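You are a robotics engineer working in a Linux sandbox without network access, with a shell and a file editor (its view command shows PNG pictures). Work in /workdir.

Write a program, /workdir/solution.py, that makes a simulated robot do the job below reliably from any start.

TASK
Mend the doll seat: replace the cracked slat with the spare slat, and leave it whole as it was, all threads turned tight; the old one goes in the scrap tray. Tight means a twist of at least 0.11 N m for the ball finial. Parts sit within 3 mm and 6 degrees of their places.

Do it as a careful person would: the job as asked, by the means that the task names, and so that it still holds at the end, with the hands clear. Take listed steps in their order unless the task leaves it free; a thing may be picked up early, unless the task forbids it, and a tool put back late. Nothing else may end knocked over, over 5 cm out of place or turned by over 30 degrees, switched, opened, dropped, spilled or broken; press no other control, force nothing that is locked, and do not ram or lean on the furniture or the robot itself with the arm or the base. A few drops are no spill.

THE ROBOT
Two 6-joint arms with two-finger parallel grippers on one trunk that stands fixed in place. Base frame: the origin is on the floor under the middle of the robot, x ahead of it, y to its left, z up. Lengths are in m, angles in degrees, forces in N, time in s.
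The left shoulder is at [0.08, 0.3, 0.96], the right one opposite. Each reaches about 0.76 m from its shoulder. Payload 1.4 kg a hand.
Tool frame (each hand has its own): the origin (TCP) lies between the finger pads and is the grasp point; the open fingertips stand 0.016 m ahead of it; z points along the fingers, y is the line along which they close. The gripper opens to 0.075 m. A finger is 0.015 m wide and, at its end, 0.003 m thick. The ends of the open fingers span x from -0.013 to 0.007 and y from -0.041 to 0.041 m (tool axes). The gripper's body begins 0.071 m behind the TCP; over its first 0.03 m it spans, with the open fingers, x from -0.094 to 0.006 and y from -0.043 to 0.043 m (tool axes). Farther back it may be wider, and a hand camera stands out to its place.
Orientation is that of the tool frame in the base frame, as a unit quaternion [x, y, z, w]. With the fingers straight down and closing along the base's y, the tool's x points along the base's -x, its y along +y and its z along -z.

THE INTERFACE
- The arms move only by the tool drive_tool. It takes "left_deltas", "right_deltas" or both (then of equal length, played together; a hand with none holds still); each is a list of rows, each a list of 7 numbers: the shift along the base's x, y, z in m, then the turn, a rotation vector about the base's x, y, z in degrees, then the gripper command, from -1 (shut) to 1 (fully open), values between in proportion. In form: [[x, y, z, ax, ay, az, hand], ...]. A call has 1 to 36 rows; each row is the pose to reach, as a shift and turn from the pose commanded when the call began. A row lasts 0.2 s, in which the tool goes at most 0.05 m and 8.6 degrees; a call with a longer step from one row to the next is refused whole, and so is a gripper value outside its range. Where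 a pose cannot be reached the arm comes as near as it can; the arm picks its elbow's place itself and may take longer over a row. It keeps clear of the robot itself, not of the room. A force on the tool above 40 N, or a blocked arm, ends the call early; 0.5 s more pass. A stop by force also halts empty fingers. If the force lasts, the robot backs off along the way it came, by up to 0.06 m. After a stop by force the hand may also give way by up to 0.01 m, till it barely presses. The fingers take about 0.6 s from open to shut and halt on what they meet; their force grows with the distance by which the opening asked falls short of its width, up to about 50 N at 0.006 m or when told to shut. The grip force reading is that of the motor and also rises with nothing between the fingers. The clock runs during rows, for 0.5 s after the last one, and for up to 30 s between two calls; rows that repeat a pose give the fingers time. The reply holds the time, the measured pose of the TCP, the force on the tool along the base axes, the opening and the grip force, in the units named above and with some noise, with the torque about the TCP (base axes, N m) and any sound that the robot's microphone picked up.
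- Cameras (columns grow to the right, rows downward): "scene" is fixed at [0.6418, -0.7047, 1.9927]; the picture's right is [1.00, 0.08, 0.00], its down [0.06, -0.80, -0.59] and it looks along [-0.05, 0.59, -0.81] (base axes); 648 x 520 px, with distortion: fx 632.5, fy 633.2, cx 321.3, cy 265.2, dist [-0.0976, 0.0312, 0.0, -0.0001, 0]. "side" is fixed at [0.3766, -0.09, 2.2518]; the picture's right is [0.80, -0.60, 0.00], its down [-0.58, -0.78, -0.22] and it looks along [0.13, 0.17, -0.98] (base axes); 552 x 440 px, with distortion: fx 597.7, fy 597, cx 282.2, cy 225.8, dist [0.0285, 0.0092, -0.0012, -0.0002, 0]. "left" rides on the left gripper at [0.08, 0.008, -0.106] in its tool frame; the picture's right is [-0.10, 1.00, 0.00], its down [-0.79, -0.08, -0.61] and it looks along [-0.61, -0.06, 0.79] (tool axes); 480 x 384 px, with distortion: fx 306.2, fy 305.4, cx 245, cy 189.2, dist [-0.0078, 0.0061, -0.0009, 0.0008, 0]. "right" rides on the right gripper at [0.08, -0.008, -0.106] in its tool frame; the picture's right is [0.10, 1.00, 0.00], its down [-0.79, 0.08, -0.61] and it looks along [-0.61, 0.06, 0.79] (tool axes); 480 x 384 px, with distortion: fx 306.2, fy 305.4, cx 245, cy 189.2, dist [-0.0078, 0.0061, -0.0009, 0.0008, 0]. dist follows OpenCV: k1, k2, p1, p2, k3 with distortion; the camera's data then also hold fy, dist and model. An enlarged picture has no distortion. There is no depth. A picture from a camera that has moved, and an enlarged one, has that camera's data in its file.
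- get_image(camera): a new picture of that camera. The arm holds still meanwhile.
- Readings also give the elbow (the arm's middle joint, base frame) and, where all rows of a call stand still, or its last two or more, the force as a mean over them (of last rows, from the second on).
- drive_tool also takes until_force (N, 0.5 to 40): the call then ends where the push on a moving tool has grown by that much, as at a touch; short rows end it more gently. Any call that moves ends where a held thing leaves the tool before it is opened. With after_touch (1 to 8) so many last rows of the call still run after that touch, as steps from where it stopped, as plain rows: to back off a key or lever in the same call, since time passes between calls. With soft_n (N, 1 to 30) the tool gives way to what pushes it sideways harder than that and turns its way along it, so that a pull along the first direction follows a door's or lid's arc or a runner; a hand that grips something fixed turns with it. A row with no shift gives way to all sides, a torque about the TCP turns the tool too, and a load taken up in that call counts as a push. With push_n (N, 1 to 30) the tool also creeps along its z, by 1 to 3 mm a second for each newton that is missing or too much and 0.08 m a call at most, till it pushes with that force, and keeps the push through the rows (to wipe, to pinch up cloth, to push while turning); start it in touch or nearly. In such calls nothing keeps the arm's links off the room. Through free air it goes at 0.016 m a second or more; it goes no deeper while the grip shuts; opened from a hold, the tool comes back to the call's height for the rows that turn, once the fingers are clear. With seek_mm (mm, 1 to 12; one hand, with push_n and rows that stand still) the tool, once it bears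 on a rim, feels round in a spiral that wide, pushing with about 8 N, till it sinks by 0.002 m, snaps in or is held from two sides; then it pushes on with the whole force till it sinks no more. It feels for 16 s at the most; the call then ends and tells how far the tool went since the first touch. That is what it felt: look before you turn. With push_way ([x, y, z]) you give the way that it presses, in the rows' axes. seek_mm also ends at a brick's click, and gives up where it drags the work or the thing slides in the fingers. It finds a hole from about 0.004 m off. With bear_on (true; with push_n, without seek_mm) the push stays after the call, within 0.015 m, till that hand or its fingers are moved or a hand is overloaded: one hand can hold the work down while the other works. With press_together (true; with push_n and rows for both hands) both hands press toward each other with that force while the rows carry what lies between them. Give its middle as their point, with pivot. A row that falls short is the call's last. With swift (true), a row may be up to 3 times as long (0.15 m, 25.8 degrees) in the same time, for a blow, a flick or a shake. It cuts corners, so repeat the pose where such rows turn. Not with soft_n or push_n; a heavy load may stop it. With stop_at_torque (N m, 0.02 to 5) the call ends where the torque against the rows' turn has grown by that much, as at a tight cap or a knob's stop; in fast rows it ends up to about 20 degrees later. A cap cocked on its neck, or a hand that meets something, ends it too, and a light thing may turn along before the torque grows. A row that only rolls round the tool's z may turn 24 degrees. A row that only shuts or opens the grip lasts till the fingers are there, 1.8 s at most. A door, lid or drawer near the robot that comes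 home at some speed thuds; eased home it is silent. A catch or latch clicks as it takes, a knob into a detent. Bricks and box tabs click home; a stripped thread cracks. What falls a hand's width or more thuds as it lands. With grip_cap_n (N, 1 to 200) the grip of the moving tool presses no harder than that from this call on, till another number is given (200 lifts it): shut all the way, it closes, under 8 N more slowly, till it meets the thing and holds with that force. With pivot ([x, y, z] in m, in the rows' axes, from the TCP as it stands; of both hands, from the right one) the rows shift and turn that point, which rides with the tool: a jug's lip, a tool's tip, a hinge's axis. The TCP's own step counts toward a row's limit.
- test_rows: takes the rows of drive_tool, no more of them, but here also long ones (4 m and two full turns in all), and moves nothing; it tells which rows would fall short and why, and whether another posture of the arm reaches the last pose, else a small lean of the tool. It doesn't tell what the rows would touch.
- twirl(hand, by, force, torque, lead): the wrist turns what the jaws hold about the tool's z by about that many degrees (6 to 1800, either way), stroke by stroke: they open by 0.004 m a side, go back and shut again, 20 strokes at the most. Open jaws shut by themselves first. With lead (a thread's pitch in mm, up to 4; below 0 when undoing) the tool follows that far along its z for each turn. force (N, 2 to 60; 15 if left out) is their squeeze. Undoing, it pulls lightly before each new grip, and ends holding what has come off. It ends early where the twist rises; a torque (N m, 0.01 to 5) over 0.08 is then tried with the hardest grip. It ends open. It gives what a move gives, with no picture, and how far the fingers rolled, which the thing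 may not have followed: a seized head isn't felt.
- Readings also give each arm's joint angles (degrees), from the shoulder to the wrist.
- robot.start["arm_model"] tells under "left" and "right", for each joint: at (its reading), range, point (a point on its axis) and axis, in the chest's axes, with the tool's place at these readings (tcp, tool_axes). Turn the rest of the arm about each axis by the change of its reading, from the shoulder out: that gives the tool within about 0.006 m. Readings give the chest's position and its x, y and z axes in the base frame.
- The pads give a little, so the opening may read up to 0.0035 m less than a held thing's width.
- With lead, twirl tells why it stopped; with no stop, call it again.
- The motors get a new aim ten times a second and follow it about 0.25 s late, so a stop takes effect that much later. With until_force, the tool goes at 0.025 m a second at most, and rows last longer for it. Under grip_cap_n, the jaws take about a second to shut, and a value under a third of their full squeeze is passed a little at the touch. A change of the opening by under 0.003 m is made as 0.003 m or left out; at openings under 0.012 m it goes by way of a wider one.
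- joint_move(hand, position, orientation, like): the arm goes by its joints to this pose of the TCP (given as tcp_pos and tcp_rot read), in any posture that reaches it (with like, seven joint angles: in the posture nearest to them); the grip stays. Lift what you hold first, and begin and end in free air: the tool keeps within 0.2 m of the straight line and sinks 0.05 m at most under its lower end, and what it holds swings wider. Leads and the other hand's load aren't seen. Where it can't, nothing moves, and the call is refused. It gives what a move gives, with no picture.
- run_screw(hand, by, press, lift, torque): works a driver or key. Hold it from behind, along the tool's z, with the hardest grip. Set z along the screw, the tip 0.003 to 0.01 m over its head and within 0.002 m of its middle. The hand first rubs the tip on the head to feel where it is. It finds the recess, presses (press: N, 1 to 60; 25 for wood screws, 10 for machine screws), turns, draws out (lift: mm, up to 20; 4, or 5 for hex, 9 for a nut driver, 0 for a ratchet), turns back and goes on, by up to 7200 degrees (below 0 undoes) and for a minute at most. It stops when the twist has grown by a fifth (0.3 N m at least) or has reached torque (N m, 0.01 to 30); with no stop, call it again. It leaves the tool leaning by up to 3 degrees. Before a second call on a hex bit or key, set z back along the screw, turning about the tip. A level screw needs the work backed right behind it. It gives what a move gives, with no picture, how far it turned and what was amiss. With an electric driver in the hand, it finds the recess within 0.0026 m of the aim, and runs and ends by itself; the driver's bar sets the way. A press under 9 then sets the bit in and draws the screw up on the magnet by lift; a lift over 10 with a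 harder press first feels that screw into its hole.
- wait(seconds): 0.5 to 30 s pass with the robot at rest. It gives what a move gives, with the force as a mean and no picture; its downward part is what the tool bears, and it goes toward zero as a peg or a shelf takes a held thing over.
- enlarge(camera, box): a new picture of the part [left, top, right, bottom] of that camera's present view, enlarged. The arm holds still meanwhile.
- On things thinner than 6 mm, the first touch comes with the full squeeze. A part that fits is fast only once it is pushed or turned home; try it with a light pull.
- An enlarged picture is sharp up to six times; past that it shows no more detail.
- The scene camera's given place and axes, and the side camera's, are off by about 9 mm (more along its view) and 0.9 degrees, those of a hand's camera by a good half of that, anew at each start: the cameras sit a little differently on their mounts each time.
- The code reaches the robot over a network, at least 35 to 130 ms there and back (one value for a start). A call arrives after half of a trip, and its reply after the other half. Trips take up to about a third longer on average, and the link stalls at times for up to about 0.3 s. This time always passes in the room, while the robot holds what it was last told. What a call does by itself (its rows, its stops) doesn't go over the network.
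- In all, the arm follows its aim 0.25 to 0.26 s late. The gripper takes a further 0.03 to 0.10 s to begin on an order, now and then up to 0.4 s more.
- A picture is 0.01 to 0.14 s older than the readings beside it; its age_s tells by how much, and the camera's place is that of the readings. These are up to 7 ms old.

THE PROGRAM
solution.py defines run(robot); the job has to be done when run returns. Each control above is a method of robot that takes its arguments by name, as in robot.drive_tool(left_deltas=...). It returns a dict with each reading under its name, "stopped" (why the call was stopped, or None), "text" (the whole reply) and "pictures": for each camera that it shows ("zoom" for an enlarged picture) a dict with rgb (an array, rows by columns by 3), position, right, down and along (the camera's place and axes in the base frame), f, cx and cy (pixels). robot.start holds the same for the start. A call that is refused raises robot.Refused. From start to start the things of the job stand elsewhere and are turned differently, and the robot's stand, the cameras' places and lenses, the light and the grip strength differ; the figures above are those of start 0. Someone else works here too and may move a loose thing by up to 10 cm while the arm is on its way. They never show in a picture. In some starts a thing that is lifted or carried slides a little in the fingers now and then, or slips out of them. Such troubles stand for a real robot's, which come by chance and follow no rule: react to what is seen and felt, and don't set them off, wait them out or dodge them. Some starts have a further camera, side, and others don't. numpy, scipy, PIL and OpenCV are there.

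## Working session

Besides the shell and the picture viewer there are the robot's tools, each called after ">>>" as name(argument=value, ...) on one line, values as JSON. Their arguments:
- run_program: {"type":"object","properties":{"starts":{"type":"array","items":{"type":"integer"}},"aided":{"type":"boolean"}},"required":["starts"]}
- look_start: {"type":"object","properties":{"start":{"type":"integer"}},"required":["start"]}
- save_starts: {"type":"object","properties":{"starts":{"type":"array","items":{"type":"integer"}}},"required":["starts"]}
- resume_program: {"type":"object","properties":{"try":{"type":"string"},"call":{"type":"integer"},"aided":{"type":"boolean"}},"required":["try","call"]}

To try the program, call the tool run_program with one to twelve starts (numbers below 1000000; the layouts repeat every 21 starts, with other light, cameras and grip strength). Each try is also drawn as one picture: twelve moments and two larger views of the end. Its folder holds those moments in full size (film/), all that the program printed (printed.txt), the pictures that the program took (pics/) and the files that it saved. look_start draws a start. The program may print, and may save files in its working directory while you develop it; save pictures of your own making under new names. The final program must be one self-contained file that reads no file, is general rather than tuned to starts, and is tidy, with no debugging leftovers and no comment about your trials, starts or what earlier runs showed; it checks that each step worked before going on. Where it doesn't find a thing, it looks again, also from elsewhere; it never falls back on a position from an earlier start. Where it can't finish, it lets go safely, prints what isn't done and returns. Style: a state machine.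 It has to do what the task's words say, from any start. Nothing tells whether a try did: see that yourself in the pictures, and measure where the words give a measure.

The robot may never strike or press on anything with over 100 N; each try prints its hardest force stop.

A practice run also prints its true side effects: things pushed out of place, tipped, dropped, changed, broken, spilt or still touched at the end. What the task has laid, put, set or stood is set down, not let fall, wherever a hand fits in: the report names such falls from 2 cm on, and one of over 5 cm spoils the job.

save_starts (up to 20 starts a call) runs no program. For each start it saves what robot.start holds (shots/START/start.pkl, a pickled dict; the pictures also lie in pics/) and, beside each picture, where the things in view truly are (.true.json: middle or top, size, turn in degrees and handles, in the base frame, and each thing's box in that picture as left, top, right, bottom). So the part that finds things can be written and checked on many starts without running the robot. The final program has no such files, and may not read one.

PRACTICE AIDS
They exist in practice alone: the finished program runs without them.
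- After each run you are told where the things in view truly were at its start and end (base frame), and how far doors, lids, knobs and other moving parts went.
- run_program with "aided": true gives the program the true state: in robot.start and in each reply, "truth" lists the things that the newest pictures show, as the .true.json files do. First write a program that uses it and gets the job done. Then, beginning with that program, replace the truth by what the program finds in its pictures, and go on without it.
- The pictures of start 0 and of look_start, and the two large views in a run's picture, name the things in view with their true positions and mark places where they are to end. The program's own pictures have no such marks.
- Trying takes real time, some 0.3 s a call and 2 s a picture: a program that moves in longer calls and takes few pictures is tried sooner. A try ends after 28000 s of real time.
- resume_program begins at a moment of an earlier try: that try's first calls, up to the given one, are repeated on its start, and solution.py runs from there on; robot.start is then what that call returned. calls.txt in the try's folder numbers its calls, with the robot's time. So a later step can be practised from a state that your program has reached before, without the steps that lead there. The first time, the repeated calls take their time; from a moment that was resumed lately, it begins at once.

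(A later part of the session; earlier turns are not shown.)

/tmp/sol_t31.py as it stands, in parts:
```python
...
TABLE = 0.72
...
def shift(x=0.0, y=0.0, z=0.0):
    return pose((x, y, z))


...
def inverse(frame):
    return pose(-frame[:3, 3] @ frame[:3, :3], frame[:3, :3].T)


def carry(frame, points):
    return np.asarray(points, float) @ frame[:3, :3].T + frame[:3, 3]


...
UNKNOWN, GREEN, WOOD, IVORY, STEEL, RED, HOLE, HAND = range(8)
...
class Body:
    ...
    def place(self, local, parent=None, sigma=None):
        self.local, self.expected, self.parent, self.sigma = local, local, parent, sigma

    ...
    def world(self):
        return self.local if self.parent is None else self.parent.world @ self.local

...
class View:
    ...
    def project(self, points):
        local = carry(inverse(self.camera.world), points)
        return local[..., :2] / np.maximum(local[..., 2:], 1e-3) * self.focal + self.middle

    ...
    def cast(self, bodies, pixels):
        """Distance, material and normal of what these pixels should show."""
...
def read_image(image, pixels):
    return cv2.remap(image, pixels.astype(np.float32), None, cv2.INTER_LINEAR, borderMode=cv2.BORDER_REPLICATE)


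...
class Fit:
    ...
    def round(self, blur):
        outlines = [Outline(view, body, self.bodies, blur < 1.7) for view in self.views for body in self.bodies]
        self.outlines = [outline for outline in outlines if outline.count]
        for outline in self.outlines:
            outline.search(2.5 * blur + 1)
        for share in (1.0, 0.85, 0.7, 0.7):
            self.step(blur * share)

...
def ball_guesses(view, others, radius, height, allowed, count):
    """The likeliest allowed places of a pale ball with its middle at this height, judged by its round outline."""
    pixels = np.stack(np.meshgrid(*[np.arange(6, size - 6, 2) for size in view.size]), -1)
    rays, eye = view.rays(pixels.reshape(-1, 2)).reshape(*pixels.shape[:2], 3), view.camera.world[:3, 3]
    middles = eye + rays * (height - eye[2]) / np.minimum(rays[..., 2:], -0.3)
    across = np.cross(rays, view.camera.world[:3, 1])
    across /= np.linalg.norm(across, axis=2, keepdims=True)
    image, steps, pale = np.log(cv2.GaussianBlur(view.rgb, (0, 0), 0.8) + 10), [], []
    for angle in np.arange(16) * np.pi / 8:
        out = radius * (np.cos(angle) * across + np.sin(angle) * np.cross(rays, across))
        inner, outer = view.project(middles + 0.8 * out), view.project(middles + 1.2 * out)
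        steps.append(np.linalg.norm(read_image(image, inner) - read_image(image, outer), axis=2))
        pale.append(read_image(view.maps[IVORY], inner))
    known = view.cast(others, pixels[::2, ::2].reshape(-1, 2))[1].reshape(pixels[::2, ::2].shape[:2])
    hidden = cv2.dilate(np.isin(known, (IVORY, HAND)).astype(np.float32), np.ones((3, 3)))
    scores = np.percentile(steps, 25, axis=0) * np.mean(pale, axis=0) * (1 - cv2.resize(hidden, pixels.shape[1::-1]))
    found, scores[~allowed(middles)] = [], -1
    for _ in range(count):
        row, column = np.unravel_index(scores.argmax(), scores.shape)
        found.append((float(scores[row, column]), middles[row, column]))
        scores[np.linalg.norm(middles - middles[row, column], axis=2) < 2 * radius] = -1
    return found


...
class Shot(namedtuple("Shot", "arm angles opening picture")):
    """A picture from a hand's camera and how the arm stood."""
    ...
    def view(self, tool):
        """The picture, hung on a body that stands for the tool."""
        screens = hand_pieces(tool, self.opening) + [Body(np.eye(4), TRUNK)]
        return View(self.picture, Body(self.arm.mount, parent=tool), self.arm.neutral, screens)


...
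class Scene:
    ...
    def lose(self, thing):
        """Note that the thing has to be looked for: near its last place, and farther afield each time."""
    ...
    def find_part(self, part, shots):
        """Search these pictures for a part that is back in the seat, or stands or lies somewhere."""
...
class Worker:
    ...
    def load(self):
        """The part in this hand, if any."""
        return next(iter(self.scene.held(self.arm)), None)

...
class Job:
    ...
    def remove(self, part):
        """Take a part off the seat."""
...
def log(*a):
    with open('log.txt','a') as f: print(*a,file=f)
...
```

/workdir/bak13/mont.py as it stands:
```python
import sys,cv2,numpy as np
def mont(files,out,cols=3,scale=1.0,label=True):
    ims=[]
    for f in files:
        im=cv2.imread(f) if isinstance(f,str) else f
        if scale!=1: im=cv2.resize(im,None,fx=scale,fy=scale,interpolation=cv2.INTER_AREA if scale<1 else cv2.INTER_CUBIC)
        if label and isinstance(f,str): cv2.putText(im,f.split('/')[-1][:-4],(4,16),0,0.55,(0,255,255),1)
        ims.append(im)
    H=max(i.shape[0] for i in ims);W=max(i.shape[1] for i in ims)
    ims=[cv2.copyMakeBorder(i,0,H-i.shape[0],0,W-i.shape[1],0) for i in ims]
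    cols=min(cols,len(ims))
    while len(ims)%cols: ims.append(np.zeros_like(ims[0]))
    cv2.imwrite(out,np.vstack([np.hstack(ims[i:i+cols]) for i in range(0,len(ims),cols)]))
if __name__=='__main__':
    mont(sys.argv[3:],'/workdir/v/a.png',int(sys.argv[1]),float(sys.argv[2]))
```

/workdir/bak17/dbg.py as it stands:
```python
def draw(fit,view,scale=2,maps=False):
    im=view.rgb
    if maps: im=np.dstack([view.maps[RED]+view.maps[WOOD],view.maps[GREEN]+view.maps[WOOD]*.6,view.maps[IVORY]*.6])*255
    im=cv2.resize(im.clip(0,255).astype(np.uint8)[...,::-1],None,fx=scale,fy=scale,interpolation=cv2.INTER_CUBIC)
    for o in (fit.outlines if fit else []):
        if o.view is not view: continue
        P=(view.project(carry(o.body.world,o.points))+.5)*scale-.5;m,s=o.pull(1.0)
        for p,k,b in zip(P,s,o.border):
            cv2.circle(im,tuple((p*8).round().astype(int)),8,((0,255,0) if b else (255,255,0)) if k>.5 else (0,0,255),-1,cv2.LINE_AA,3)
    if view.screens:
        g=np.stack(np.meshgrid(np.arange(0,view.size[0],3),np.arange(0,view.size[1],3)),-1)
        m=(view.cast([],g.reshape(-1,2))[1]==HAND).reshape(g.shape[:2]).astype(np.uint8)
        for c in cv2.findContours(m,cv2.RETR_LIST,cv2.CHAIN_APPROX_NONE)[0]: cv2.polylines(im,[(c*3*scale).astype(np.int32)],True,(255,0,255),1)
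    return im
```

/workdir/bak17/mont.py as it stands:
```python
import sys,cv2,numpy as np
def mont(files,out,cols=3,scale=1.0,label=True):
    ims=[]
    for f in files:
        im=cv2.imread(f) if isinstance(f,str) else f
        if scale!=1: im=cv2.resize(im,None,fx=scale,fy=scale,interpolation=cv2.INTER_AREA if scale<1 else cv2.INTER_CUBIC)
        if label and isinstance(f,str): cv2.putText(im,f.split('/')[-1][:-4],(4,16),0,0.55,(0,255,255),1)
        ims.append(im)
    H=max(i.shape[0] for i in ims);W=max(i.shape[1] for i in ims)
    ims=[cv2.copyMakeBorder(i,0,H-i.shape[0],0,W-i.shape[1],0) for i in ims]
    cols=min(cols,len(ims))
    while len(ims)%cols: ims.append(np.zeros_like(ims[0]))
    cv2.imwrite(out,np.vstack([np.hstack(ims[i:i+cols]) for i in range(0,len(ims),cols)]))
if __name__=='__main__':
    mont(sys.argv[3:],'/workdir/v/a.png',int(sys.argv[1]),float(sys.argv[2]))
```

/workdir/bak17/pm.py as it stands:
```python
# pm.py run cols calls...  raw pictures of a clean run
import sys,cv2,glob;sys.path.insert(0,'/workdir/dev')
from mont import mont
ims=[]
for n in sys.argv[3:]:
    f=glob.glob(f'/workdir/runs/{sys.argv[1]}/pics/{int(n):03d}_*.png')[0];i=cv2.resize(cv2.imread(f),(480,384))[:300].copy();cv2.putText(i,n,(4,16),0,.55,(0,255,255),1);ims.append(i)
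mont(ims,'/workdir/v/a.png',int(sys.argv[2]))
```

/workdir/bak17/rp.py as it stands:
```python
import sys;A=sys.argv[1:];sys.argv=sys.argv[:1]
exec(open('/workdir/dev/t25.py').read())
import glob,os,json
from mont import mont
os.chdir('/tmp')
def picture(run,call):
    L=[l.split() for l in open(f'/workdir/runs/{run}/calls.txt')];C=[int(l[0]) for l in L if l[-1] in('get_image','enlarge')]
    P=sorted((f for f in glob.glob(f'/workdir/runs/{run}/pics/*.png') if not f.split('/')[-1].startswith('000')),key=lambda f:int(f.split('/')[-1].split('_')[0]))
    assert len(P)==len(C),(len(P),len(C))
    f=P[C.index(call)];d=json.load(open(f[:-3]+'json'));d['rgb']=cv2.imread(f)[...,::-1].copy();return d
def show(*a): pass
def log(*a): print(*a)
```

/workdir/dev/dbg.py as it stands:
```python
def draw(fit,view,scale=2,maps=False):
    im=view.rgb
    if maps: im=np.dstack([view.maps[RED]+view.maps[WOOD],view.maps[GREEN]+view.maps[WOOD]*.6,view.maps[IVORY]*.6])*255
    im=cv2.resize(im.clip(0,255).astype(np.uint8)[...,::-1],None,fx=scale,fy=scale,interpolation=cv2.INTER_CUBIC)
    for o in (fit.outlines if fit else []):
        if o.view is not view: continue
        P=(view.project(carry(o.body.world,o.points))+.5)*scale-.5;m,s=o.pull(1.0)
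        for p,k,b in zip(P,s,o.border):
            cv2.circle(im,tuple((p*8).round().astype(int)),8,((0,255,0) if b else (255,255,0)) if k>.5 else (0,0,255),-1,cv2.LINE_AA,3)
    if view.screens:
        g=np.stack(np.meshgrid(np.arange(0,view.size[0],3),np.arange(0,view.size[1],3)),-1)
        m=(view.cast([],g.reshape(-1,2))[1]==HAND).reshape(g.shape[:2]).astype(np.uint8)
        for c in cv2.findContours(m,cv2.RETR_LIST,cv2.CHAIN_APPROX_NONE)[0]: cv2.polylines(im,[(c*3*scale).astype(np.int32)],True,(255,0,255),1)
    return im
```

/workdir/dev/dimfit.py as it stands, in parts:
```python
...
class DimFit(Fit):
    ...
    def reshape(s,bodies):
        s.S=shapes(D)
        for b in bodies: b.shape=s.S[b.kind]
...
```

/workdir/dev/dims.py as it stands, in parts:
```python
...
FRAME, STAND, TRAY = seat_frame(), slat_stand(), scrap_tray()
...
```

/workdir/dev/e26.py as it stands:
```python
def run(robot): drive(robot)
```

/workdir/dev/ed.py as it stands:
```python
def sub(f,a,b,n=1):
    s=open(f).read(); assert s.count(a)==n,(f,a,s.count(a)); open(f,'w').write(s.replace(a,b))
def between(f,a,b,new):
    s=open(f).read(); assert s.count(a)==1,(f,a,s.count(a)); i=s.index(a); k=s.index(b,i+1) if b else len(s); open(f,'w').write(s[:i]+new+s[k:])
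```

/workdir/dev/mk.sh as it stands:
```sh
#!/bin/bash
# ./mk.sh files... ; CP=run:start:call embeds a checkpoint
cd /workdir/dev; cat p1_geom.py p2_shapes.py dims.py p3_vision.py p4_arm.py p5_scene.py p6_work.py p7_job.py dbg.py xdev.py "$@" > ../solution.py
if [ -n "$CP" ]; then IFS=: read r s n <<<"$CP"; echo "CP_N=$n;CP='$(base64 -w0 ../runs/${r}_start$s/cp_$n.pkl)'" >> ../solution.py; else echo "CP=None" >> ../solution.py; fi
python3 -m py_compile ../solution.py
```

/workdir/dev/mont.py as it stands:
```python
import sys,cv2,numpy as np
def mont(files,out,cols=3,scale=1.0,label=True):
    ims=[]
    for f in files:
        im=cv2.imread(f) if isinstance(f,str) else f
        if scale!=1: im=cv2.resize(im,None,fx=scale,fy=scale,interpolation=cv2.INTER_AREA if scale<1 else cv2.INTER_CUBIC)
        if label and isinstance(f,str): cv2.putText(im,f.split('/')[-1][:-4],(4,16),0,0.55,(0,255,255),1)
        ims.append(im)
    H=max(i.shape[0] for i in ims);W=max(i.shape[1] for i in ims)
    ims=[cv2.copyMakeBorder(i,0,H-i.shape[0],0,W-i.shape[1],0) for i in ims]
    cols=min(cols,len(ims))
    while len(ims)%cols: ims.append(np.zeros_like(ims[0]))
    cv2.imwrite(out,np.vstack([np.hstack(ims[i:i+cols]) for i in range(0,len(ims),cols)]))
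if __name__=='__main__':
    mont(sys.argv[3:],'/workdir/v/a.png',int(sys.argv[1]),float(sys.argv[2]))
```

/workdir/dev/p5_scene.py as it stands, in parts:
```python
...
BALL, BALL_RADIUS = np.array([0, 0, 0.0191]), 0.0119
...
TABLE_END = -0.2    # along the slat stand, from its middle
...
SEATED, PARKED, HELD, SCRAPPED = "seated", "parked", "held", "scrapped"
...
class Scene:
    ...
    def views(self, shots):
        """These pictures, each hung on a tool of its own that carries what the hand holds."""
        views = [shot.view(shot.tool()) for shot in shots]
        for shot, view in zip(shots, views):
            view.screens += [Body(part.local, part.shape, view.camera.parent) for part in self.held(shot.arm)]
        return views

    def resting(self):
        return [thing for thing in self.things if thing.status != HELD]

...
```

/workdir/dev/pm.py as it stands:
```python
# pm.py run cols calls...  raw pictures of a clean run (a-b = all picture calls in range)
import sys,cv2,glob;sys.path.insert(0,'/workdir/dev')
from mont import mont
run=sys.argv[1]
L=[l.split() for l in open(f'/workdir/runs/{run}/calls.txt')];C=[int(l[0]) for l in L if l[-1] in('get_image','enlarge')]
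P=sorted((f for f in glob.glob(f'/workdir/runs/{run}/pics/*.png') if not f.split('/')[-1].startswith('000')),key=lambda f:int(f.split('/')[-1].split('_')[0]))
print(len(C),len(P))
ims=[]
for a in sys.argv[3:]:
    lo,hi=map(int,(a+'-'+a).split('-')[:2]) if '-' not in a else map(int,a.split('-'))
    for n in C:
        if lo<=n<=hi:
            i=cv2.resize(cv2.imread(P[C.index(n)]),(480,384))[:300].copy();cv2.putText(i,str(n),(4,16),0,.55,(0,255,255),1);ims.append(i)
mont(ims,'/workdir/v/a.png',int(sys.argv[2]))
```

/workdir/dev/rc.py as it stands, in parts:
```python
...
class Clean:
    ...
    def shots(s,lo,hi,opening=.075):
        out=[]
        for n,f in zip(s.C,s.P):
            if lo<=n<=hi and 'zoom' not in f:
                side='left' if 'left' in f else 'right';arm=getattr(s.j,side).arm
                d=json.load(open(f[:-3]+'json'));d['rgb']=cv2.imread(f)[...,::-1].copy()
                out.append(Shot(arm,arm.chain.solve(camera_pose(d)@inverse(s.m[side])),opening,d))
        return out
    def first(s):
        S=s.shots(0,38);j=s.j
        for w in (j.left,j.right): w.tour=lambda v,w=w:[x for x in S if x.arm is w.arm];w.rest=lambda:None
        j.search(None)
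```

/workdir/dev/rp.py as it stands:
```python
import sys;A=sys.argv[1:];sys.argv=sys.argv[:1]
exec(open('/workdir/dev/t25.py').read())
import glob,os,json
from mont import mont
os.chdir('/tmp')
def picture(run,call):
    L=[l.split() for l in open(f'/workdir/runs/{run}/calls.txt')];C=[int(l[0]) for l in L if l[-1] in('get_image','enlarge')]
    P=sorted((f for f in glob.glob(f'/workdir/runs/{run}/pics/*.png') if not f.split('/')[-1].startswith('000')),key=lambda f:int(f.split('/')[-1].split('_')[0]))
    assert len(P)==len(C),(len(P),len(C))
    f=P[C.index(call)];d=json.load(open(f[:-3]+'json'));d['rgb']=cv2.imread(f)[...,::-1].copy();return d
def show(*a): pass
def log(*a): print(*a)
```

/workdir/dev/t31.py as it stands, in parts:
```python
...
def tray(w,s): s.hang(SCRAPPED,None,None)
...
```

View /workdir/v/a.png

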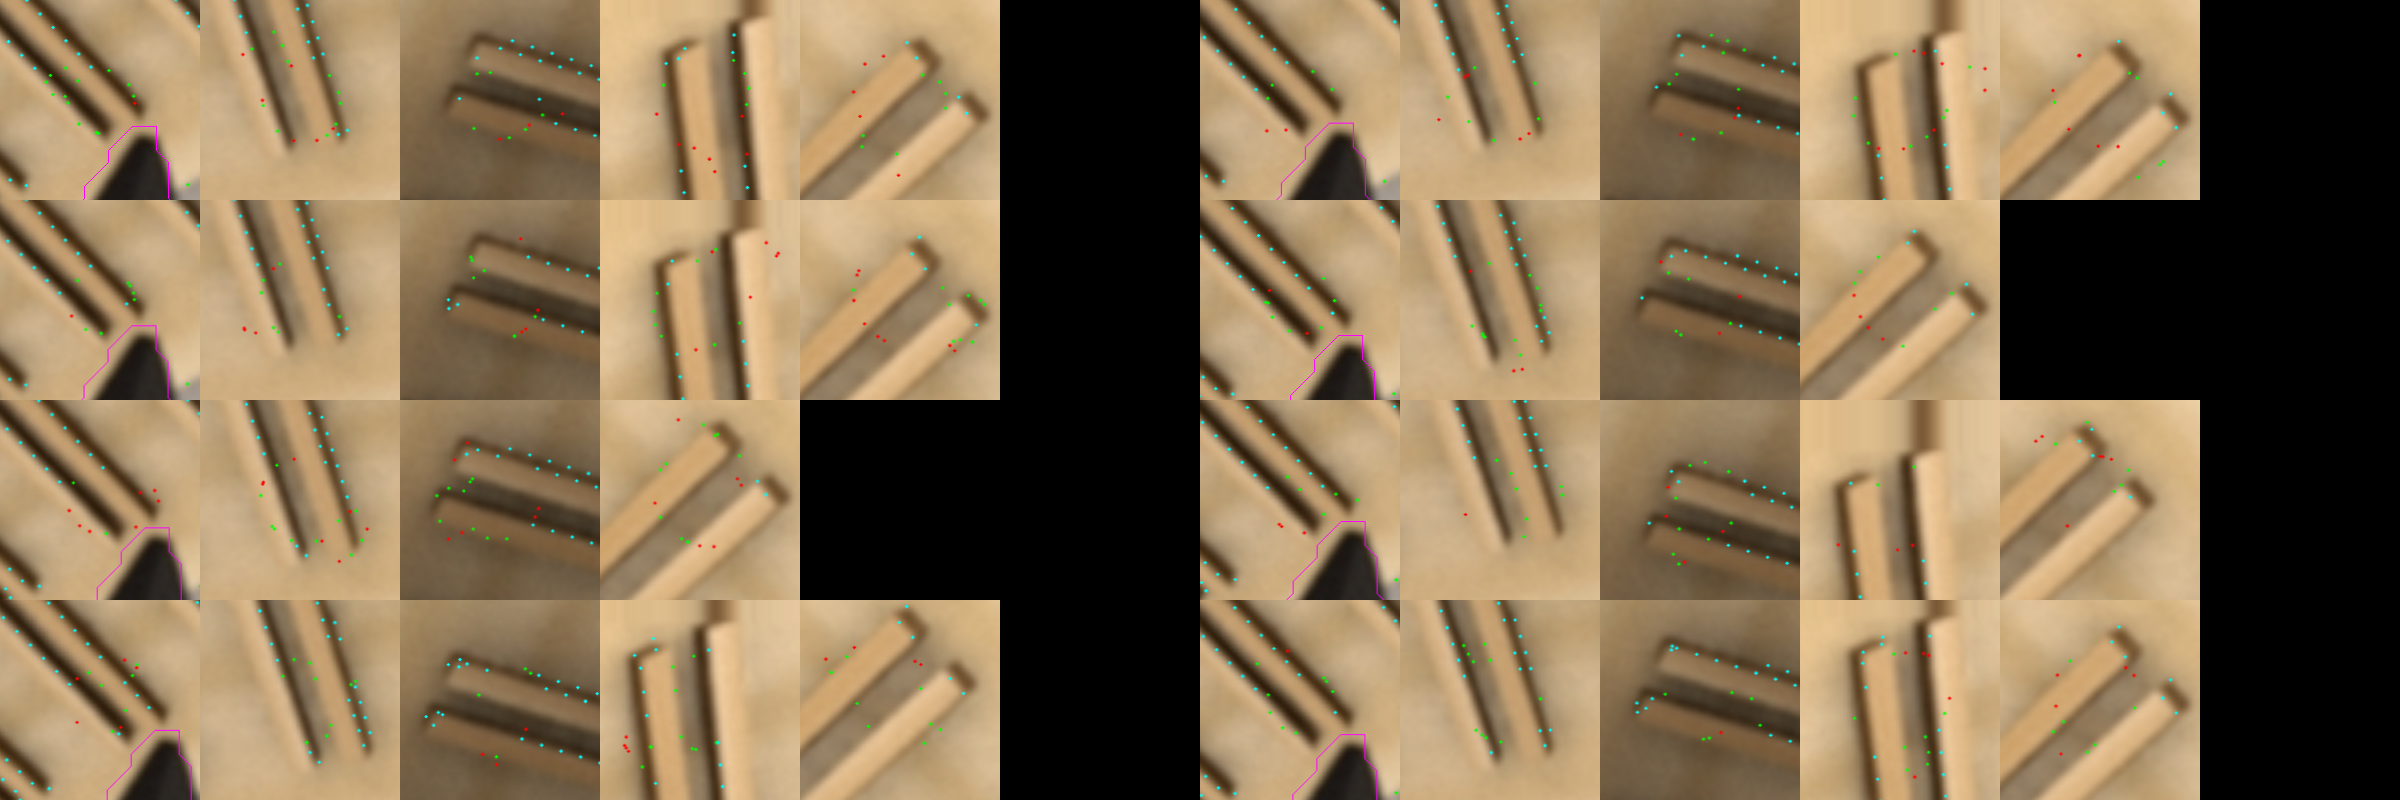

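```bash
cd /workdir/dev; cat > t83.py <<'E'
exec(open('/workdir/dev/rc.py').read())
def note(*a): pass
for f in sorted(glob.glob('/workdir/runs/0[67]*/shots_*.pkl')):
    n=int(f.split('_')[-1][:-4]);run=f.split('/')[3]
    if n<60: continue
    S,T=pickle.load(open(f,'rb'))
    cps=sorted(int(g.split('_')[-1][:-4]) for g in glob.glob(f'/workdir/runs/{run}/cp_*.pkl'))
    m=min([c for c in cps if c>=n],default=None)
    print(run,n,m,len(S),[(np.round(np.array(t['centre'])*1e3).astype(int).tolist(),t.get('tilt')) for t in T if 'finial' in t['name']])
E
python3 t83.py | awk '{c[$1]++; if(c[$1]<=2) print}'; grep -n "def dumpshots" -A8 dbg.py xdev.py; grep -n "def dumpviews" -A6 dbg.py xdev.py; grep -l "finial is not" ../runs/07*/printed.txt
```

```text
063_start36 1415 1415 16 [([291, 413, 744], 0), ([573, 184, 916], 0)]
063_start38 1195 1195 16 [([341, 457, 744], 0), ([247, 459, 741], 90)]
063_start42 638 638 16 [([222, 249, 744], 0), ([325, 307, 744], 0)]
068_start45 1018 1018 16 [([570, 340, 735], 0), ([427, 611, 734], 139)]
068_start45 1163 1163 16 [([570, 340, 735], 0), ([417, 471, 732], 90)]
068_start46 530 530 16 [([383, 577, 735], 0), ([475, 359, 735], 0)]
068_start47 810 810 16 [([494, 298, 735], 0), ([459, 539, 735], 0)]
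068_start51 1461 1461 16 [([318, 517, 972], 48), ([497, 105, 916], 0), ([316, 512, 1016], 48), ([318, 401, 1027], 52), ([306, 211, 1023], 53), ([350, 221, 1017], 49), ([403, 424, 1014], 48), ([404, 538, 1021], 54), ([488, 554, 1039], 59), ([471, 336, 1036], 64), ([526, 123, 1041], 57), ([367, 88, 1019], 58), ([350, 139, 995], 48), ([317, 519, 992], 50)]
068_start55 1124 1124 16 [([483, 509, 735], 0), ([554, 296, 735], 0)]
068_start55 661 661 16 [([483, 509, 735], 0), ([554, 296, 735], 0)]
069_start46 489 489 16 [([482, 358, 735], 0), ([430, 537, 735], 0)]
069_start46 565 565 16 [([482, 358, 735], 0), ([430, 537, 735], 0)]
069_start57 1000 1000 16 [([291, 413, 744], 0), ([574, 464, 735], 0)]
069_start57 559 559 16 [([290, 413, 744], 0), ([574, 464, 735], 0)]
069_start58 509 509 16 [([499, 363, 735], 0), ([467, 541, 735], 0)]
069_start61 905 905 16 [([339, 407, 744], 0), ([535, 565, 735], 0)]
069_start63 492 492 16 [([519, 461, 735], 0), ([490, 516, 735], 0)]
072_start78 441 441 16 [([291, 413, 744], 0), ([564, 278, 735], 0)]
072_start79 932 932 16 [([499, 362, 735], 0), ([459, 539, 735], 0)]
072_start80 613 613 16 [([532, 521, 735], 0), ([339, 451, 744], 0)]
072_start80 713 713 16 [([532, 521, 735], 0), ([339, 452, 744], 0)]
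072_start81 506 506 16 [([488, 295, 735], 0), ([476, 477, 735], 0)]
072_start81 583 583 16 [([488, 295, 735], 0), ([476, 477, 735], 0)]
072_start82 546 546 16 [([337, 405, 744], 0), ([572, 500, 735], 0)]
072_start82 623 623 16 [([337, 405, 744], 0), ([572, 500, 735], 0)]
072_start83 541 541 16 [([443, 355, 744], 0), ([595, 375, 735], 0)]
072_start83 643 643 16 [([443, 355, 744], 0), ([595, 375, 735], 0)]
072_start84 501 501 16 [([500, 517, 735], 0), ([529, 460, 735], 0)]
072_start84 571 571 16 [([500, 517, 735], 0), ([529, 460, 735], 0)]
072_start85 437 437 16 [([512, 340, 735], 0), ([480, 513, 735], 0)]
072_start85 813 813 16 [([512, 340, 735], 0), ([480, 513, 735], 0)]
073_start78 447 447 16 [([290, 411, 744], 0), ([555, 281, 735], 0)]
073_start79 1130 1130 16 [([496, 364, 735], 0), ([456, 544, 735], 0)]
073_start79 146 146 19 [([450, 190, 916], 0), ([514, 61, 916], 0)]
073_start80 649 649 16 [([529, 520, 735], 0), ([529, 611, 735], 0)]
073_start81 499 499 16 [([488, 295, 735], 0), ([474, 480, 735], 0)]
073_start82 1108 1108 16 [([338, 406, 744], 0), ([576, 500, 735], 0)]
073_start82 541 541 16 [([338, 406, 744], 0), ([576, 500, 735], 0)]
073_start84 519 519 16 [([504, 517, 735], 0), ([525, 462, 735], 0)]
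073_start86 570 570 16 [([542, 410, 735], 0), ([588, 453, 735], 0)]
073_start87 146 146 19 [([396, 168, 916], 0), ([533, 122, 916], 0)]
073_start87 216 216 19 [([396, 168, 916], 0), ([533, 122, 916], 0)]
xdev.py:82:def dumpshots(job,shots):
xdev.py-83-    rb=job.link.robot;T={}
xdev.py-84-    for t in rb.seen: T[(t['name'],*np.round(np.array(t['centre'])*200))]=t
xdev.py-85-    checkpoint(job,'shots')
xdev.py-86-    pickle.dump(([(s.arm.side,s.angles,s.opening,dict(s.picture)) for s in shots],list(T.values())),open(f'shots_{rb.n}.pkl','wb'))
xdev.py-87-    if job.seat_place is not None: log('      truth',*[(t['name'][:7],*(np.array(t['centre'])*1e3).round().astype(int).tolist(),t['yaw'],t['tilt']) for t in T.values() if t['centre'][2]<.8 and t['tilt']>5])
xdev.py-88-def stop_here(job,step):
xdev.py-89-    tag=step[0].__name__+' '+' '.join(getattr(a,'name','') for a in step[1:])
xdev.py-90-    if UNTIL and UNTIL in tag: return True
xdev.py:60:def dumpviews(arm,shots):
xdev.py-61-    checkpoint(JOB[0],'views');pickle.dump(([(s.arm.side,s.angles,s.opening,dict(s.picture)) for s in shots],arm.link.robot.truth),open(f'views_{arm.link.robot.n}.pkl','wb'))
xdev.py-62-def tr(link,*names):
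xdev.py-63-    near=np.array(link.readings['left_tcp_pos'])
xdev.py-64-    r=[(t['name'][:7],*(np.array(t['centre'])*1e3).round().astype(int).tolist(),t['yaw'],t['tilt']) for t in link.robot.truth if any(n in t['name'] for n in names) and 'centre' in t and 'stand' not in t['name'] and ('slat' not in names or np.linalg.norm(t['centre']-near)<.06 or 'frame' in t['name'])]
xdev.py-65-    if r: log('      truth',*r)
xdev.py-66-
../runs/071_start69/printed.txt
../runs/072_start78/printed.txt
../runs/072_start79/printed.txt
../runs/072_start80/printed.txt
../runs/072_start81/printed.txt
../runs/072_start82/printed.txt
../runs/072_start84/printed.txt
../runs/072_start85/printed.txt
../runs/073_start81/printed.txt
../runs/073_start82/printed.txt
../runs/073_start84/printed.txt
../runs/074_start93/printed.txt
../runs/074_start95/printed.txt
```

```bash
cd /workdir/dev; cat > t84.py <<'E'
exec(open('/workdir/dev/rc.py').read())
def note(*a): pass
def cases():
    seen=set()
    for f in sorted(glob.glob('/workdir/runs/0[67]*/shots_*.pkl')):
        n=int(f.split('_')[-1][:-4]);run=f.split('/')[3];st=run.split('t')[-1]
        if n<300 or (st in seen and st!='45') or st=='51': continue
        seen.add(st);yield run,n
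    yield '074_start93',0
def case(run,n):
    if n==0:
        c=Clean(run);c.first();sc=c.j.scene;sc.spare.known=False;sc.parts.remove(sc.spare)
        f=sc.finials[0];f.place(sc.stand.world@shift(.18,.19));f.status=PARKED
        return c.j,c.shots(1315,1369),[np.array([.461,.377])]
    S,T=pickle.load(open(f'/workdir/runs/{run}/shots_{n}.pkl','rb'));j=load(f'/workdir/runs/{run}/cp_{n}.pkl');j.scene.tray.shape=TRAY
    return j,[Shot(getattr(j,s).arm,a,o,p) for s,a,o,p in S],[np.array(t['centre'][:2]) for t in T if 'finial' in t['name'] and t['centre'][2]<.8]
def variants(view,others,radius,height):
    pixels = np.stack(np.meshgrid(*[np.arange(6, size - 6, 2) for size in view.size]), -1)
    rays, eye = view.rays(pixels.reshape(-1, 2)).reshape(*pixels.shape[:2], 3), view.camera.world[:3, 3]
    middles = eye + rays * (height - eye[2]) / np.minimum(rays[..., 2:], -0.3)
    across = np.cross(rays, view.camera.world[:3, 1])
    across /= np.linalg.norm(across, axis=2, keepdims=True)
    image = np.log(cv2.GaussianBlur(view.rgb, (0, 0), 0.8) + 10);R=[];pale=[]
    for angle in np.arange(16) * np.pi / 8:
        out = radius * (np.cos(angle) * across + np.sin(angle) * np.cross(rays, across))
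        P=[view.project(middles + k * out) for k in (.4,.8,1.2)]
        R.append([read_image(image,p) for p in P]);pale.append(read_image(view.maps[IVORY], P[1]))
    core,inner,outer=np.moveaxis(np.array(R),1,0);pale=np.mean(pale,0)
    known = view.cast(others, pixels[::2, ::2].reshape(-1, 2))[1].reshape(pixels[::2, ::2].shape[:2])
    hidden = cv2.dilate(np.isin(known, (IVORY, HAND)).astype(np.float32), np.ones((3, 3)))
    w=pale*(1 - cv2.resize(hidden, pixels.shape[1::-1]))
    steps=np.linalg.norm(inner-outer,axis=3);p25=np.percentile(steps,25,axis=0)
    rough=np.linalg.norm(inner-(np.roll(inner,1,0)+np.roll(inner,-1,0))/2,axis=3).mean(0)
    rough2=np.linalg.norm(inner-(np.roll(inner,2,0)+np.roll(inner,-2,0))/2,axis=3).mean(0)
    roughc=np.linalg.norm(core-(np.roll(core,2,0)+np.roll(core,-2,0))/2,axis=3).mean(0)
    rad=np.linalg.norm(core-inner,axis=3).mean(0)
    V=dict(a=p25,b=p25-2*rough,c=p25*.1/(.1+4*rough),d=p25-rough2,e=p25-3*roughc,f=p25-.5*rad,g=p25-rough-2*roughc,h=p25*.1/(.05+2*roughc+rough))
    return middles,{k:v*w for k,v in V.items()}
if __name__=='__main__':
  for run,n in list(cases())[int(A[0])::2]:
    j,S,true=case(run,n);sc=j.scene
    for f in sc.finials:
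        if f.status!=SEATED: f.known=False
    mid=carry(sc.stand.world,[.1,.12,0]);B={}
    for v in sc.views(S):
        M,V=variants(v,sc.resting(),BALL_RADIUS,TABLE+.0045+BALL_RADIUS)
        ok=(np.linalg.norm(M-mid,axis=2)<.3)&(carry(inverse(sc.stand.world),M)[...,0]>TABLE_END)
        for k,s in V.items():
            s[~ok]=-1
            for _ in range(2+len(true)):
                r,c=np.unravel_index(s.argmax(),s.shape)
                if s[r,c]>0: B.setdefault(k,[]).append((float(s[r,c]),M[r,c],v))
                s[np.linalg.norm(M-M[r,c],axis=2)<2*BALL_RADIUS]=-1
    res={}
    for k,balls in B.items():
        def backing(option):
            agreed = {view: score for score, ball, view in balls[::-1] if np.linalg.norm(ball - option[1]) < 0.015}
            return option[0] + sum(sorted(agreed.values())[-3:])
        false=max([backing(o) for o in balls if min(np.linalg.norm(o[1][:2]-t) for t in true)>.03],default=.01)
        res[k]=[round(max([backing(o) for o in balls if np.linalg.norm(o[1][:2]-t)<.025],default=0)/false,2) for t in true]
    print(json.dumps([run,res]),flush=True)
E
(timeout 560 python3 t84.py 0 > /tmp/a0.txt 2>&1 &) ; timeout 560 python3 t84.py 1 > /tmp/a1.txt 2>&1; sleep 15; cat /tmp/a0.txt /tmp/a1.txt | python3 -c "
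import sys,json,numpy as np
R={}
for l in sys.stdin:
    try: run,res=json.loads(l)
    except: print(l);continue
    print(run,' '.join(f'{k}{min(v)}' for k,v in res.items()))
    for k,v in res.items(): R.setdefault(k,[]).extend(v)
for k,v in R.items(): print(k,np.sort(v)[:8],np.median(v))
"
```

```text
063_start36 a0.0 b2.67 c2.51 d3.03 e2.88 f0.7 g3.68 h2.67
063_start42 a0.73 b2.19 c1.82 d2.21 e1.48 f1.05 g2.01 h1.43
068_start45 a0.52 b3.56 c2.29 d3.02 e1.76 f0.61 g2.77 h1.98
068_start45 a0.61 b4.12 c2.65 d3.68 e1.83 f0.69 g3.15 h2.57
068_start46 a0.46 b2.91 c3.44 d2.99 e1.34 f0.49 g1.96 h3.92
068_start55 a0.6 b3.14 c2.94 d3.17 e2.31 f0.59 g3.08 h2.52
069_start58 a0.54 b2.16 c2.27 d2.32 e1.26 f0.78 g1.97 h2.27
069_start63 a0.65 b3.37 c2.63 d3.04 e2.14 f0.84 g3.32 h2.38
072_start79 a0.67 b3.13 c3.15 d3.97 e1.42 f0.97 g2.22 h3.21
072_start81 a0.58 b3.31 c2.48 d2.84 e1.36 f0.62 g3.49 h2.51
072_start83 a0.44 b1.9 c1.52 d1.86 e1.99 f0.24 g2.14 h1.62
072_start85 a0.52 b2.35 c2.37 d2.29 e2.11 f0.48 g2.42 h1.86
Traceback (most recent call last):

  File "/workdir/dev/t84.py", line 59, in <module>

    false=max([backing(o) for o in balls if min(np.linalg.norm(o[1][:2]-t) for t in true)>.03],default=.01)

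                                            ~~~^^^^^^^^^^^^^^^^^^^^^^^^^^^^^^^^^^^^^^^^^^

ValueError: min() iterable argument is empty

063_start38 a0.46 b1.08 c1.86 d1.06 e0.99 f0.56 g1.07 h1.54
068_start45 a0.5 b2.09 c1.58 d2.02 e1.49 f0.47 g4.0 h1.9
068_start45 a0.58 b2.15 c2.49 d1.95 e1.3 f0.59 g1.76 h1.98
068_start45 a0.49 b2.23 c2.22 d2.83 e2.55 f0.64 g4.31 h2.37
068_start47 a0.64 b3.18 c2.51 d2.69 e2.59 f1.12 g3.14 h2.42
069_start57 a0.59 b2.09 c2.34 d2.15 e2.44 f0.98 g2.9 h2.25
069_start61 a0.4 b3.49 c2.85 d3.3 e2.38 f0.56 g3.74 h2.34
072_start78 a0.27 b2.28 c1.74 d2.3 e2.14 f0.82 g2.29 h1.44
072_start80 a0.41 b1.78 c3.27 d1.52 e0.74 f0.41 g1.33 h2.11
072_start82 a0.47 b2.97 c2.06 d2.54 e2.4 f1.08 g3.15 h2.43
072_start84 a0.77 b2.88 c3.64 d2.79 e2.22 f1.17 g2.51 h2.6
073_start86 a0.61 b2.53 c2.41 d2.93 e1.97 f0.85 g2.66 h2.44
074_start93 a0.47 b1.1 c1.85 d1.08 e0.74 f0.35 g0.86 h1.75
a [0.   0.27 0.4  0.41 0.44 0.46 0.46 0.47] 0.61
b [1.08 1.1  1.78 1.84 1.9  2.09 2.09 2.15] 2.975
c [1.52 1.58 1.74 1.82 1.85 1.86 1.95 1.95] 2.6399999999999997
d [1.06 1.08 1.52 1.82 1.86 1.95 2.02 2.15] 2.975
e [0.74 0.74 0.99 1.26 1.3  1.34 1.36 1.41] 2.14
f [0.24 0.35 0.41 0.47 0.48 0.49 0.55 0.56] 0.845
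g [0.86 1.07 1.33 1.76 1.96 1.97 2.01 2.1 ] 3.145
h [1.43 1.44 1.54 1.62 1.75 1.79 1.86 1.88] 2.5149999999999997
```

```bash
cd /workdir/dev; python3 - <<'E'
from ed import *
between('p3_vision.py','''    image, steps, pale = np.log(''','''    found, scores[~allowed(middles)]''','''    outs = [radius * (np.cos(a) * across + np.sin(a) * np.cross(rays, across)) for a in np.arange(16) * np.pi / 8]

    def ring(image, share):
        return np.array([read_image(image, view.project(middles + share * out)) for out in outs])

    logs = np.log(cv2.GaussianBlur(view.rgb, (0, 0), 0.8) + 10)
    inner, outer, pale = ring(logs, 0.8), ring(logs, 1.2), ring(view.maps[IVORY], 0.8).mean(0)
    outline = np.percentile(np.linalg.norm(inner - outer, axis=3), 25, axis=0)
    rough = np.linalg.norm(inner - (np.roll(inner, 1, 0) + np.roll(inner, -1, 0)) / 2, axis=3).mean(0)
    known = view.cast(others, pixels[::2, ::2].reshape(-1, 2))[1].reshape(pixels[::2, ::2].shape[:2])
    hidden = cv2.dilate(np.isin(known, (IVORY, HAND)).astype(np.float32), np.ones((3, 3)))
    scores = outline * pale / (1 + 40 * rough) * (1 - cv2.resize(hidden, pixels.shape[1::-1]))
''')
sub('p3_vision.py','''"""The likeliest allowed places of a pale ball with its middle at this height, judged by its round outline."""''','''"""The likeliest allowed places of a ball with its middle at this height: round, pale and smoothly shaded."""''')
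E
./mk.sh e26.py; cp ../solution.py /tmp/sol_t31.py; cp final.py ../solution.py
cat > t85.py <<'E'
exec(open('/workdir/dev/t84.py').read().split("if __name__")[0])
import time
L=[]
def note(*a): L.append(a)
for run,n in list(cases())[int(A[0])::2][::-1]:
    j,S,true=case(run,n);sc=j.scene
    F=[f for f in sc.finials if f.status!=SEATED]
    if not F or not true: continue
    f=([f for f in F if not f.known] or F)[0]
    if f.known: sc.lose(f)
    t=time.time();ok=sc.find_part(f,S)
    print(run,n,ok,L[-1][2:],round(1e3*min(np.linalg.norm(carry(f.world,[0,0,.015])[:2]-x) for x in true)),round(time.time()-t),flush=True)
E
(timeout 570 python3 t85.py 0 > /tmp/a0.txt 2>&1 &) ; timeout 560 python3 t85.py 1 > /tmp/a1.txt 2>&1; cat /tmp/a0.txt /tmp/a1.txt
```

```text
072_start85 437 True (84, 92, 11, array([513., 343., 719.]), 5, 2) 4 202
072_start83 541 True (51, 73, 8, array([443., 342., 753.]), 130, -89) 1 171
072_start81 506 True (71, 78, 11, array([490., 297., 720.]), 2, 2) 3 180
074_start93 0 True (68, 82, 10, array([466., 353., 727.]), 78, 128) 10 176
073_start86 570 True (98, 101, 11, array([542., 416., 719.]), 1, -1) 6 193
```

```bash
cd /workdir/dev; pkill -f t85.py; python3 - <<'E'
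import glob,json
run='074_start99'
L=[l.split() for l in open(f'/workdir/runs/{run}/calls.txt')];C=[int(l[0]) for l in L if l[-1] in('get_image','enlarge')]
P=sorted((f for f in glob.glob(f'/workdir/runs/{run}/pics/*.png') if not f.split('/')[-1].startswith('000')),key=lambda f:int(f.split('/')[-1].split('_')[0]))
o=[]
for n,f in zip(C,P):
    if 560<n<1150 and 'zoom' not in f:
        d=json.load(open(f[:-3]+'json'));o.append(f"{n}:{round(d['position'][1]*100)},{round(d['position'][2]*1e3)}")
print(' '.join(o))
E
```

```text
563:-14,1081 565:-10,1077 567:-6,1079 569:-6,1079 574:-6,1079 579:-25,1019 581:-25,842 582:-25,842 589:-24,799 598:38,1060 600:39,873 602:39,845 609:39,844 611:39,844 613:39,875 618:21,1073 620:21,1034 621:21,1034 625:21,1016 634:21,1013 643:21,1015 652:21,1015 661:21,1015 665:21,1010 669:21,991 678:21,992 686:21,992 690:20,1023 692:21,1042 697:48,1072 699:47,879 700:47,879 704:48,856 711:48,856 715:48,851 718:48,882 723:48,1059 725:48,868 727:48,840 734:48,841 738:48,840 740:48,840 742:48,871 747:21,1068 749:21,1033 750:21,1033 754:21,1010 763:21,1011 771:21,1011 775:21,1006 779:21,998 783:21,960 785:21,929 787:21,899 791:21,896 794:21,926 797:36,1035 798:36,1035 804:47,1052 806:47,858 808:47,828 815:47,828 817:47,828 819:47,860 824:20,1062 826:21,1031 827:21,1031 831:21,1024 838:21,1024 840:21,1010 849:21,1010 858:21,1008 866:21,1008 875:21,1009 884:21,1010 893:21,1010 902:21,1010 911:21,1009 920:21,1009 924:21,1004 928:21,993 932:21,953 934:21,929 938:21,931 941:21,964 944:5,1032 945:5,1032 951:50,1057 953:49,860 955:50,829 962:50,830 964:50,830 966:50,861 971:20,1066 973:21,1035 974:21,1034 978:21,1027 981:21,1027 983:21,1008 992:21,1010 1001:21,1010 1009:21,1010 1013:21,1004 1017:21,998 1021:21,967 1025:21,964 1028:21,995 1031:5,1033 1032:5,1033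 1038:53,1064 1040:52,866 1042:53,857 1044:52,830 1051:52,830 1053:52,830 1055:52,857 1060:21,1066 1062:21,1034 1063:21,1034 1067:21,1026 1074:21,1026 1076:21,1021 1085:21,1022 1094:21,1022 1103:21,1022 1111:21,1022 1120:21,1022 1124:21,1014 1128:21,1000 1132:21,998 1135:21,1028 1138:5,1034 1139:5,1034 1145:30,1011 1147:29,810 1149:29,784
```

```bash
cd /workdir/dev; python3 pm.py 074_start99 4 652-700
```

```text
508 508
```

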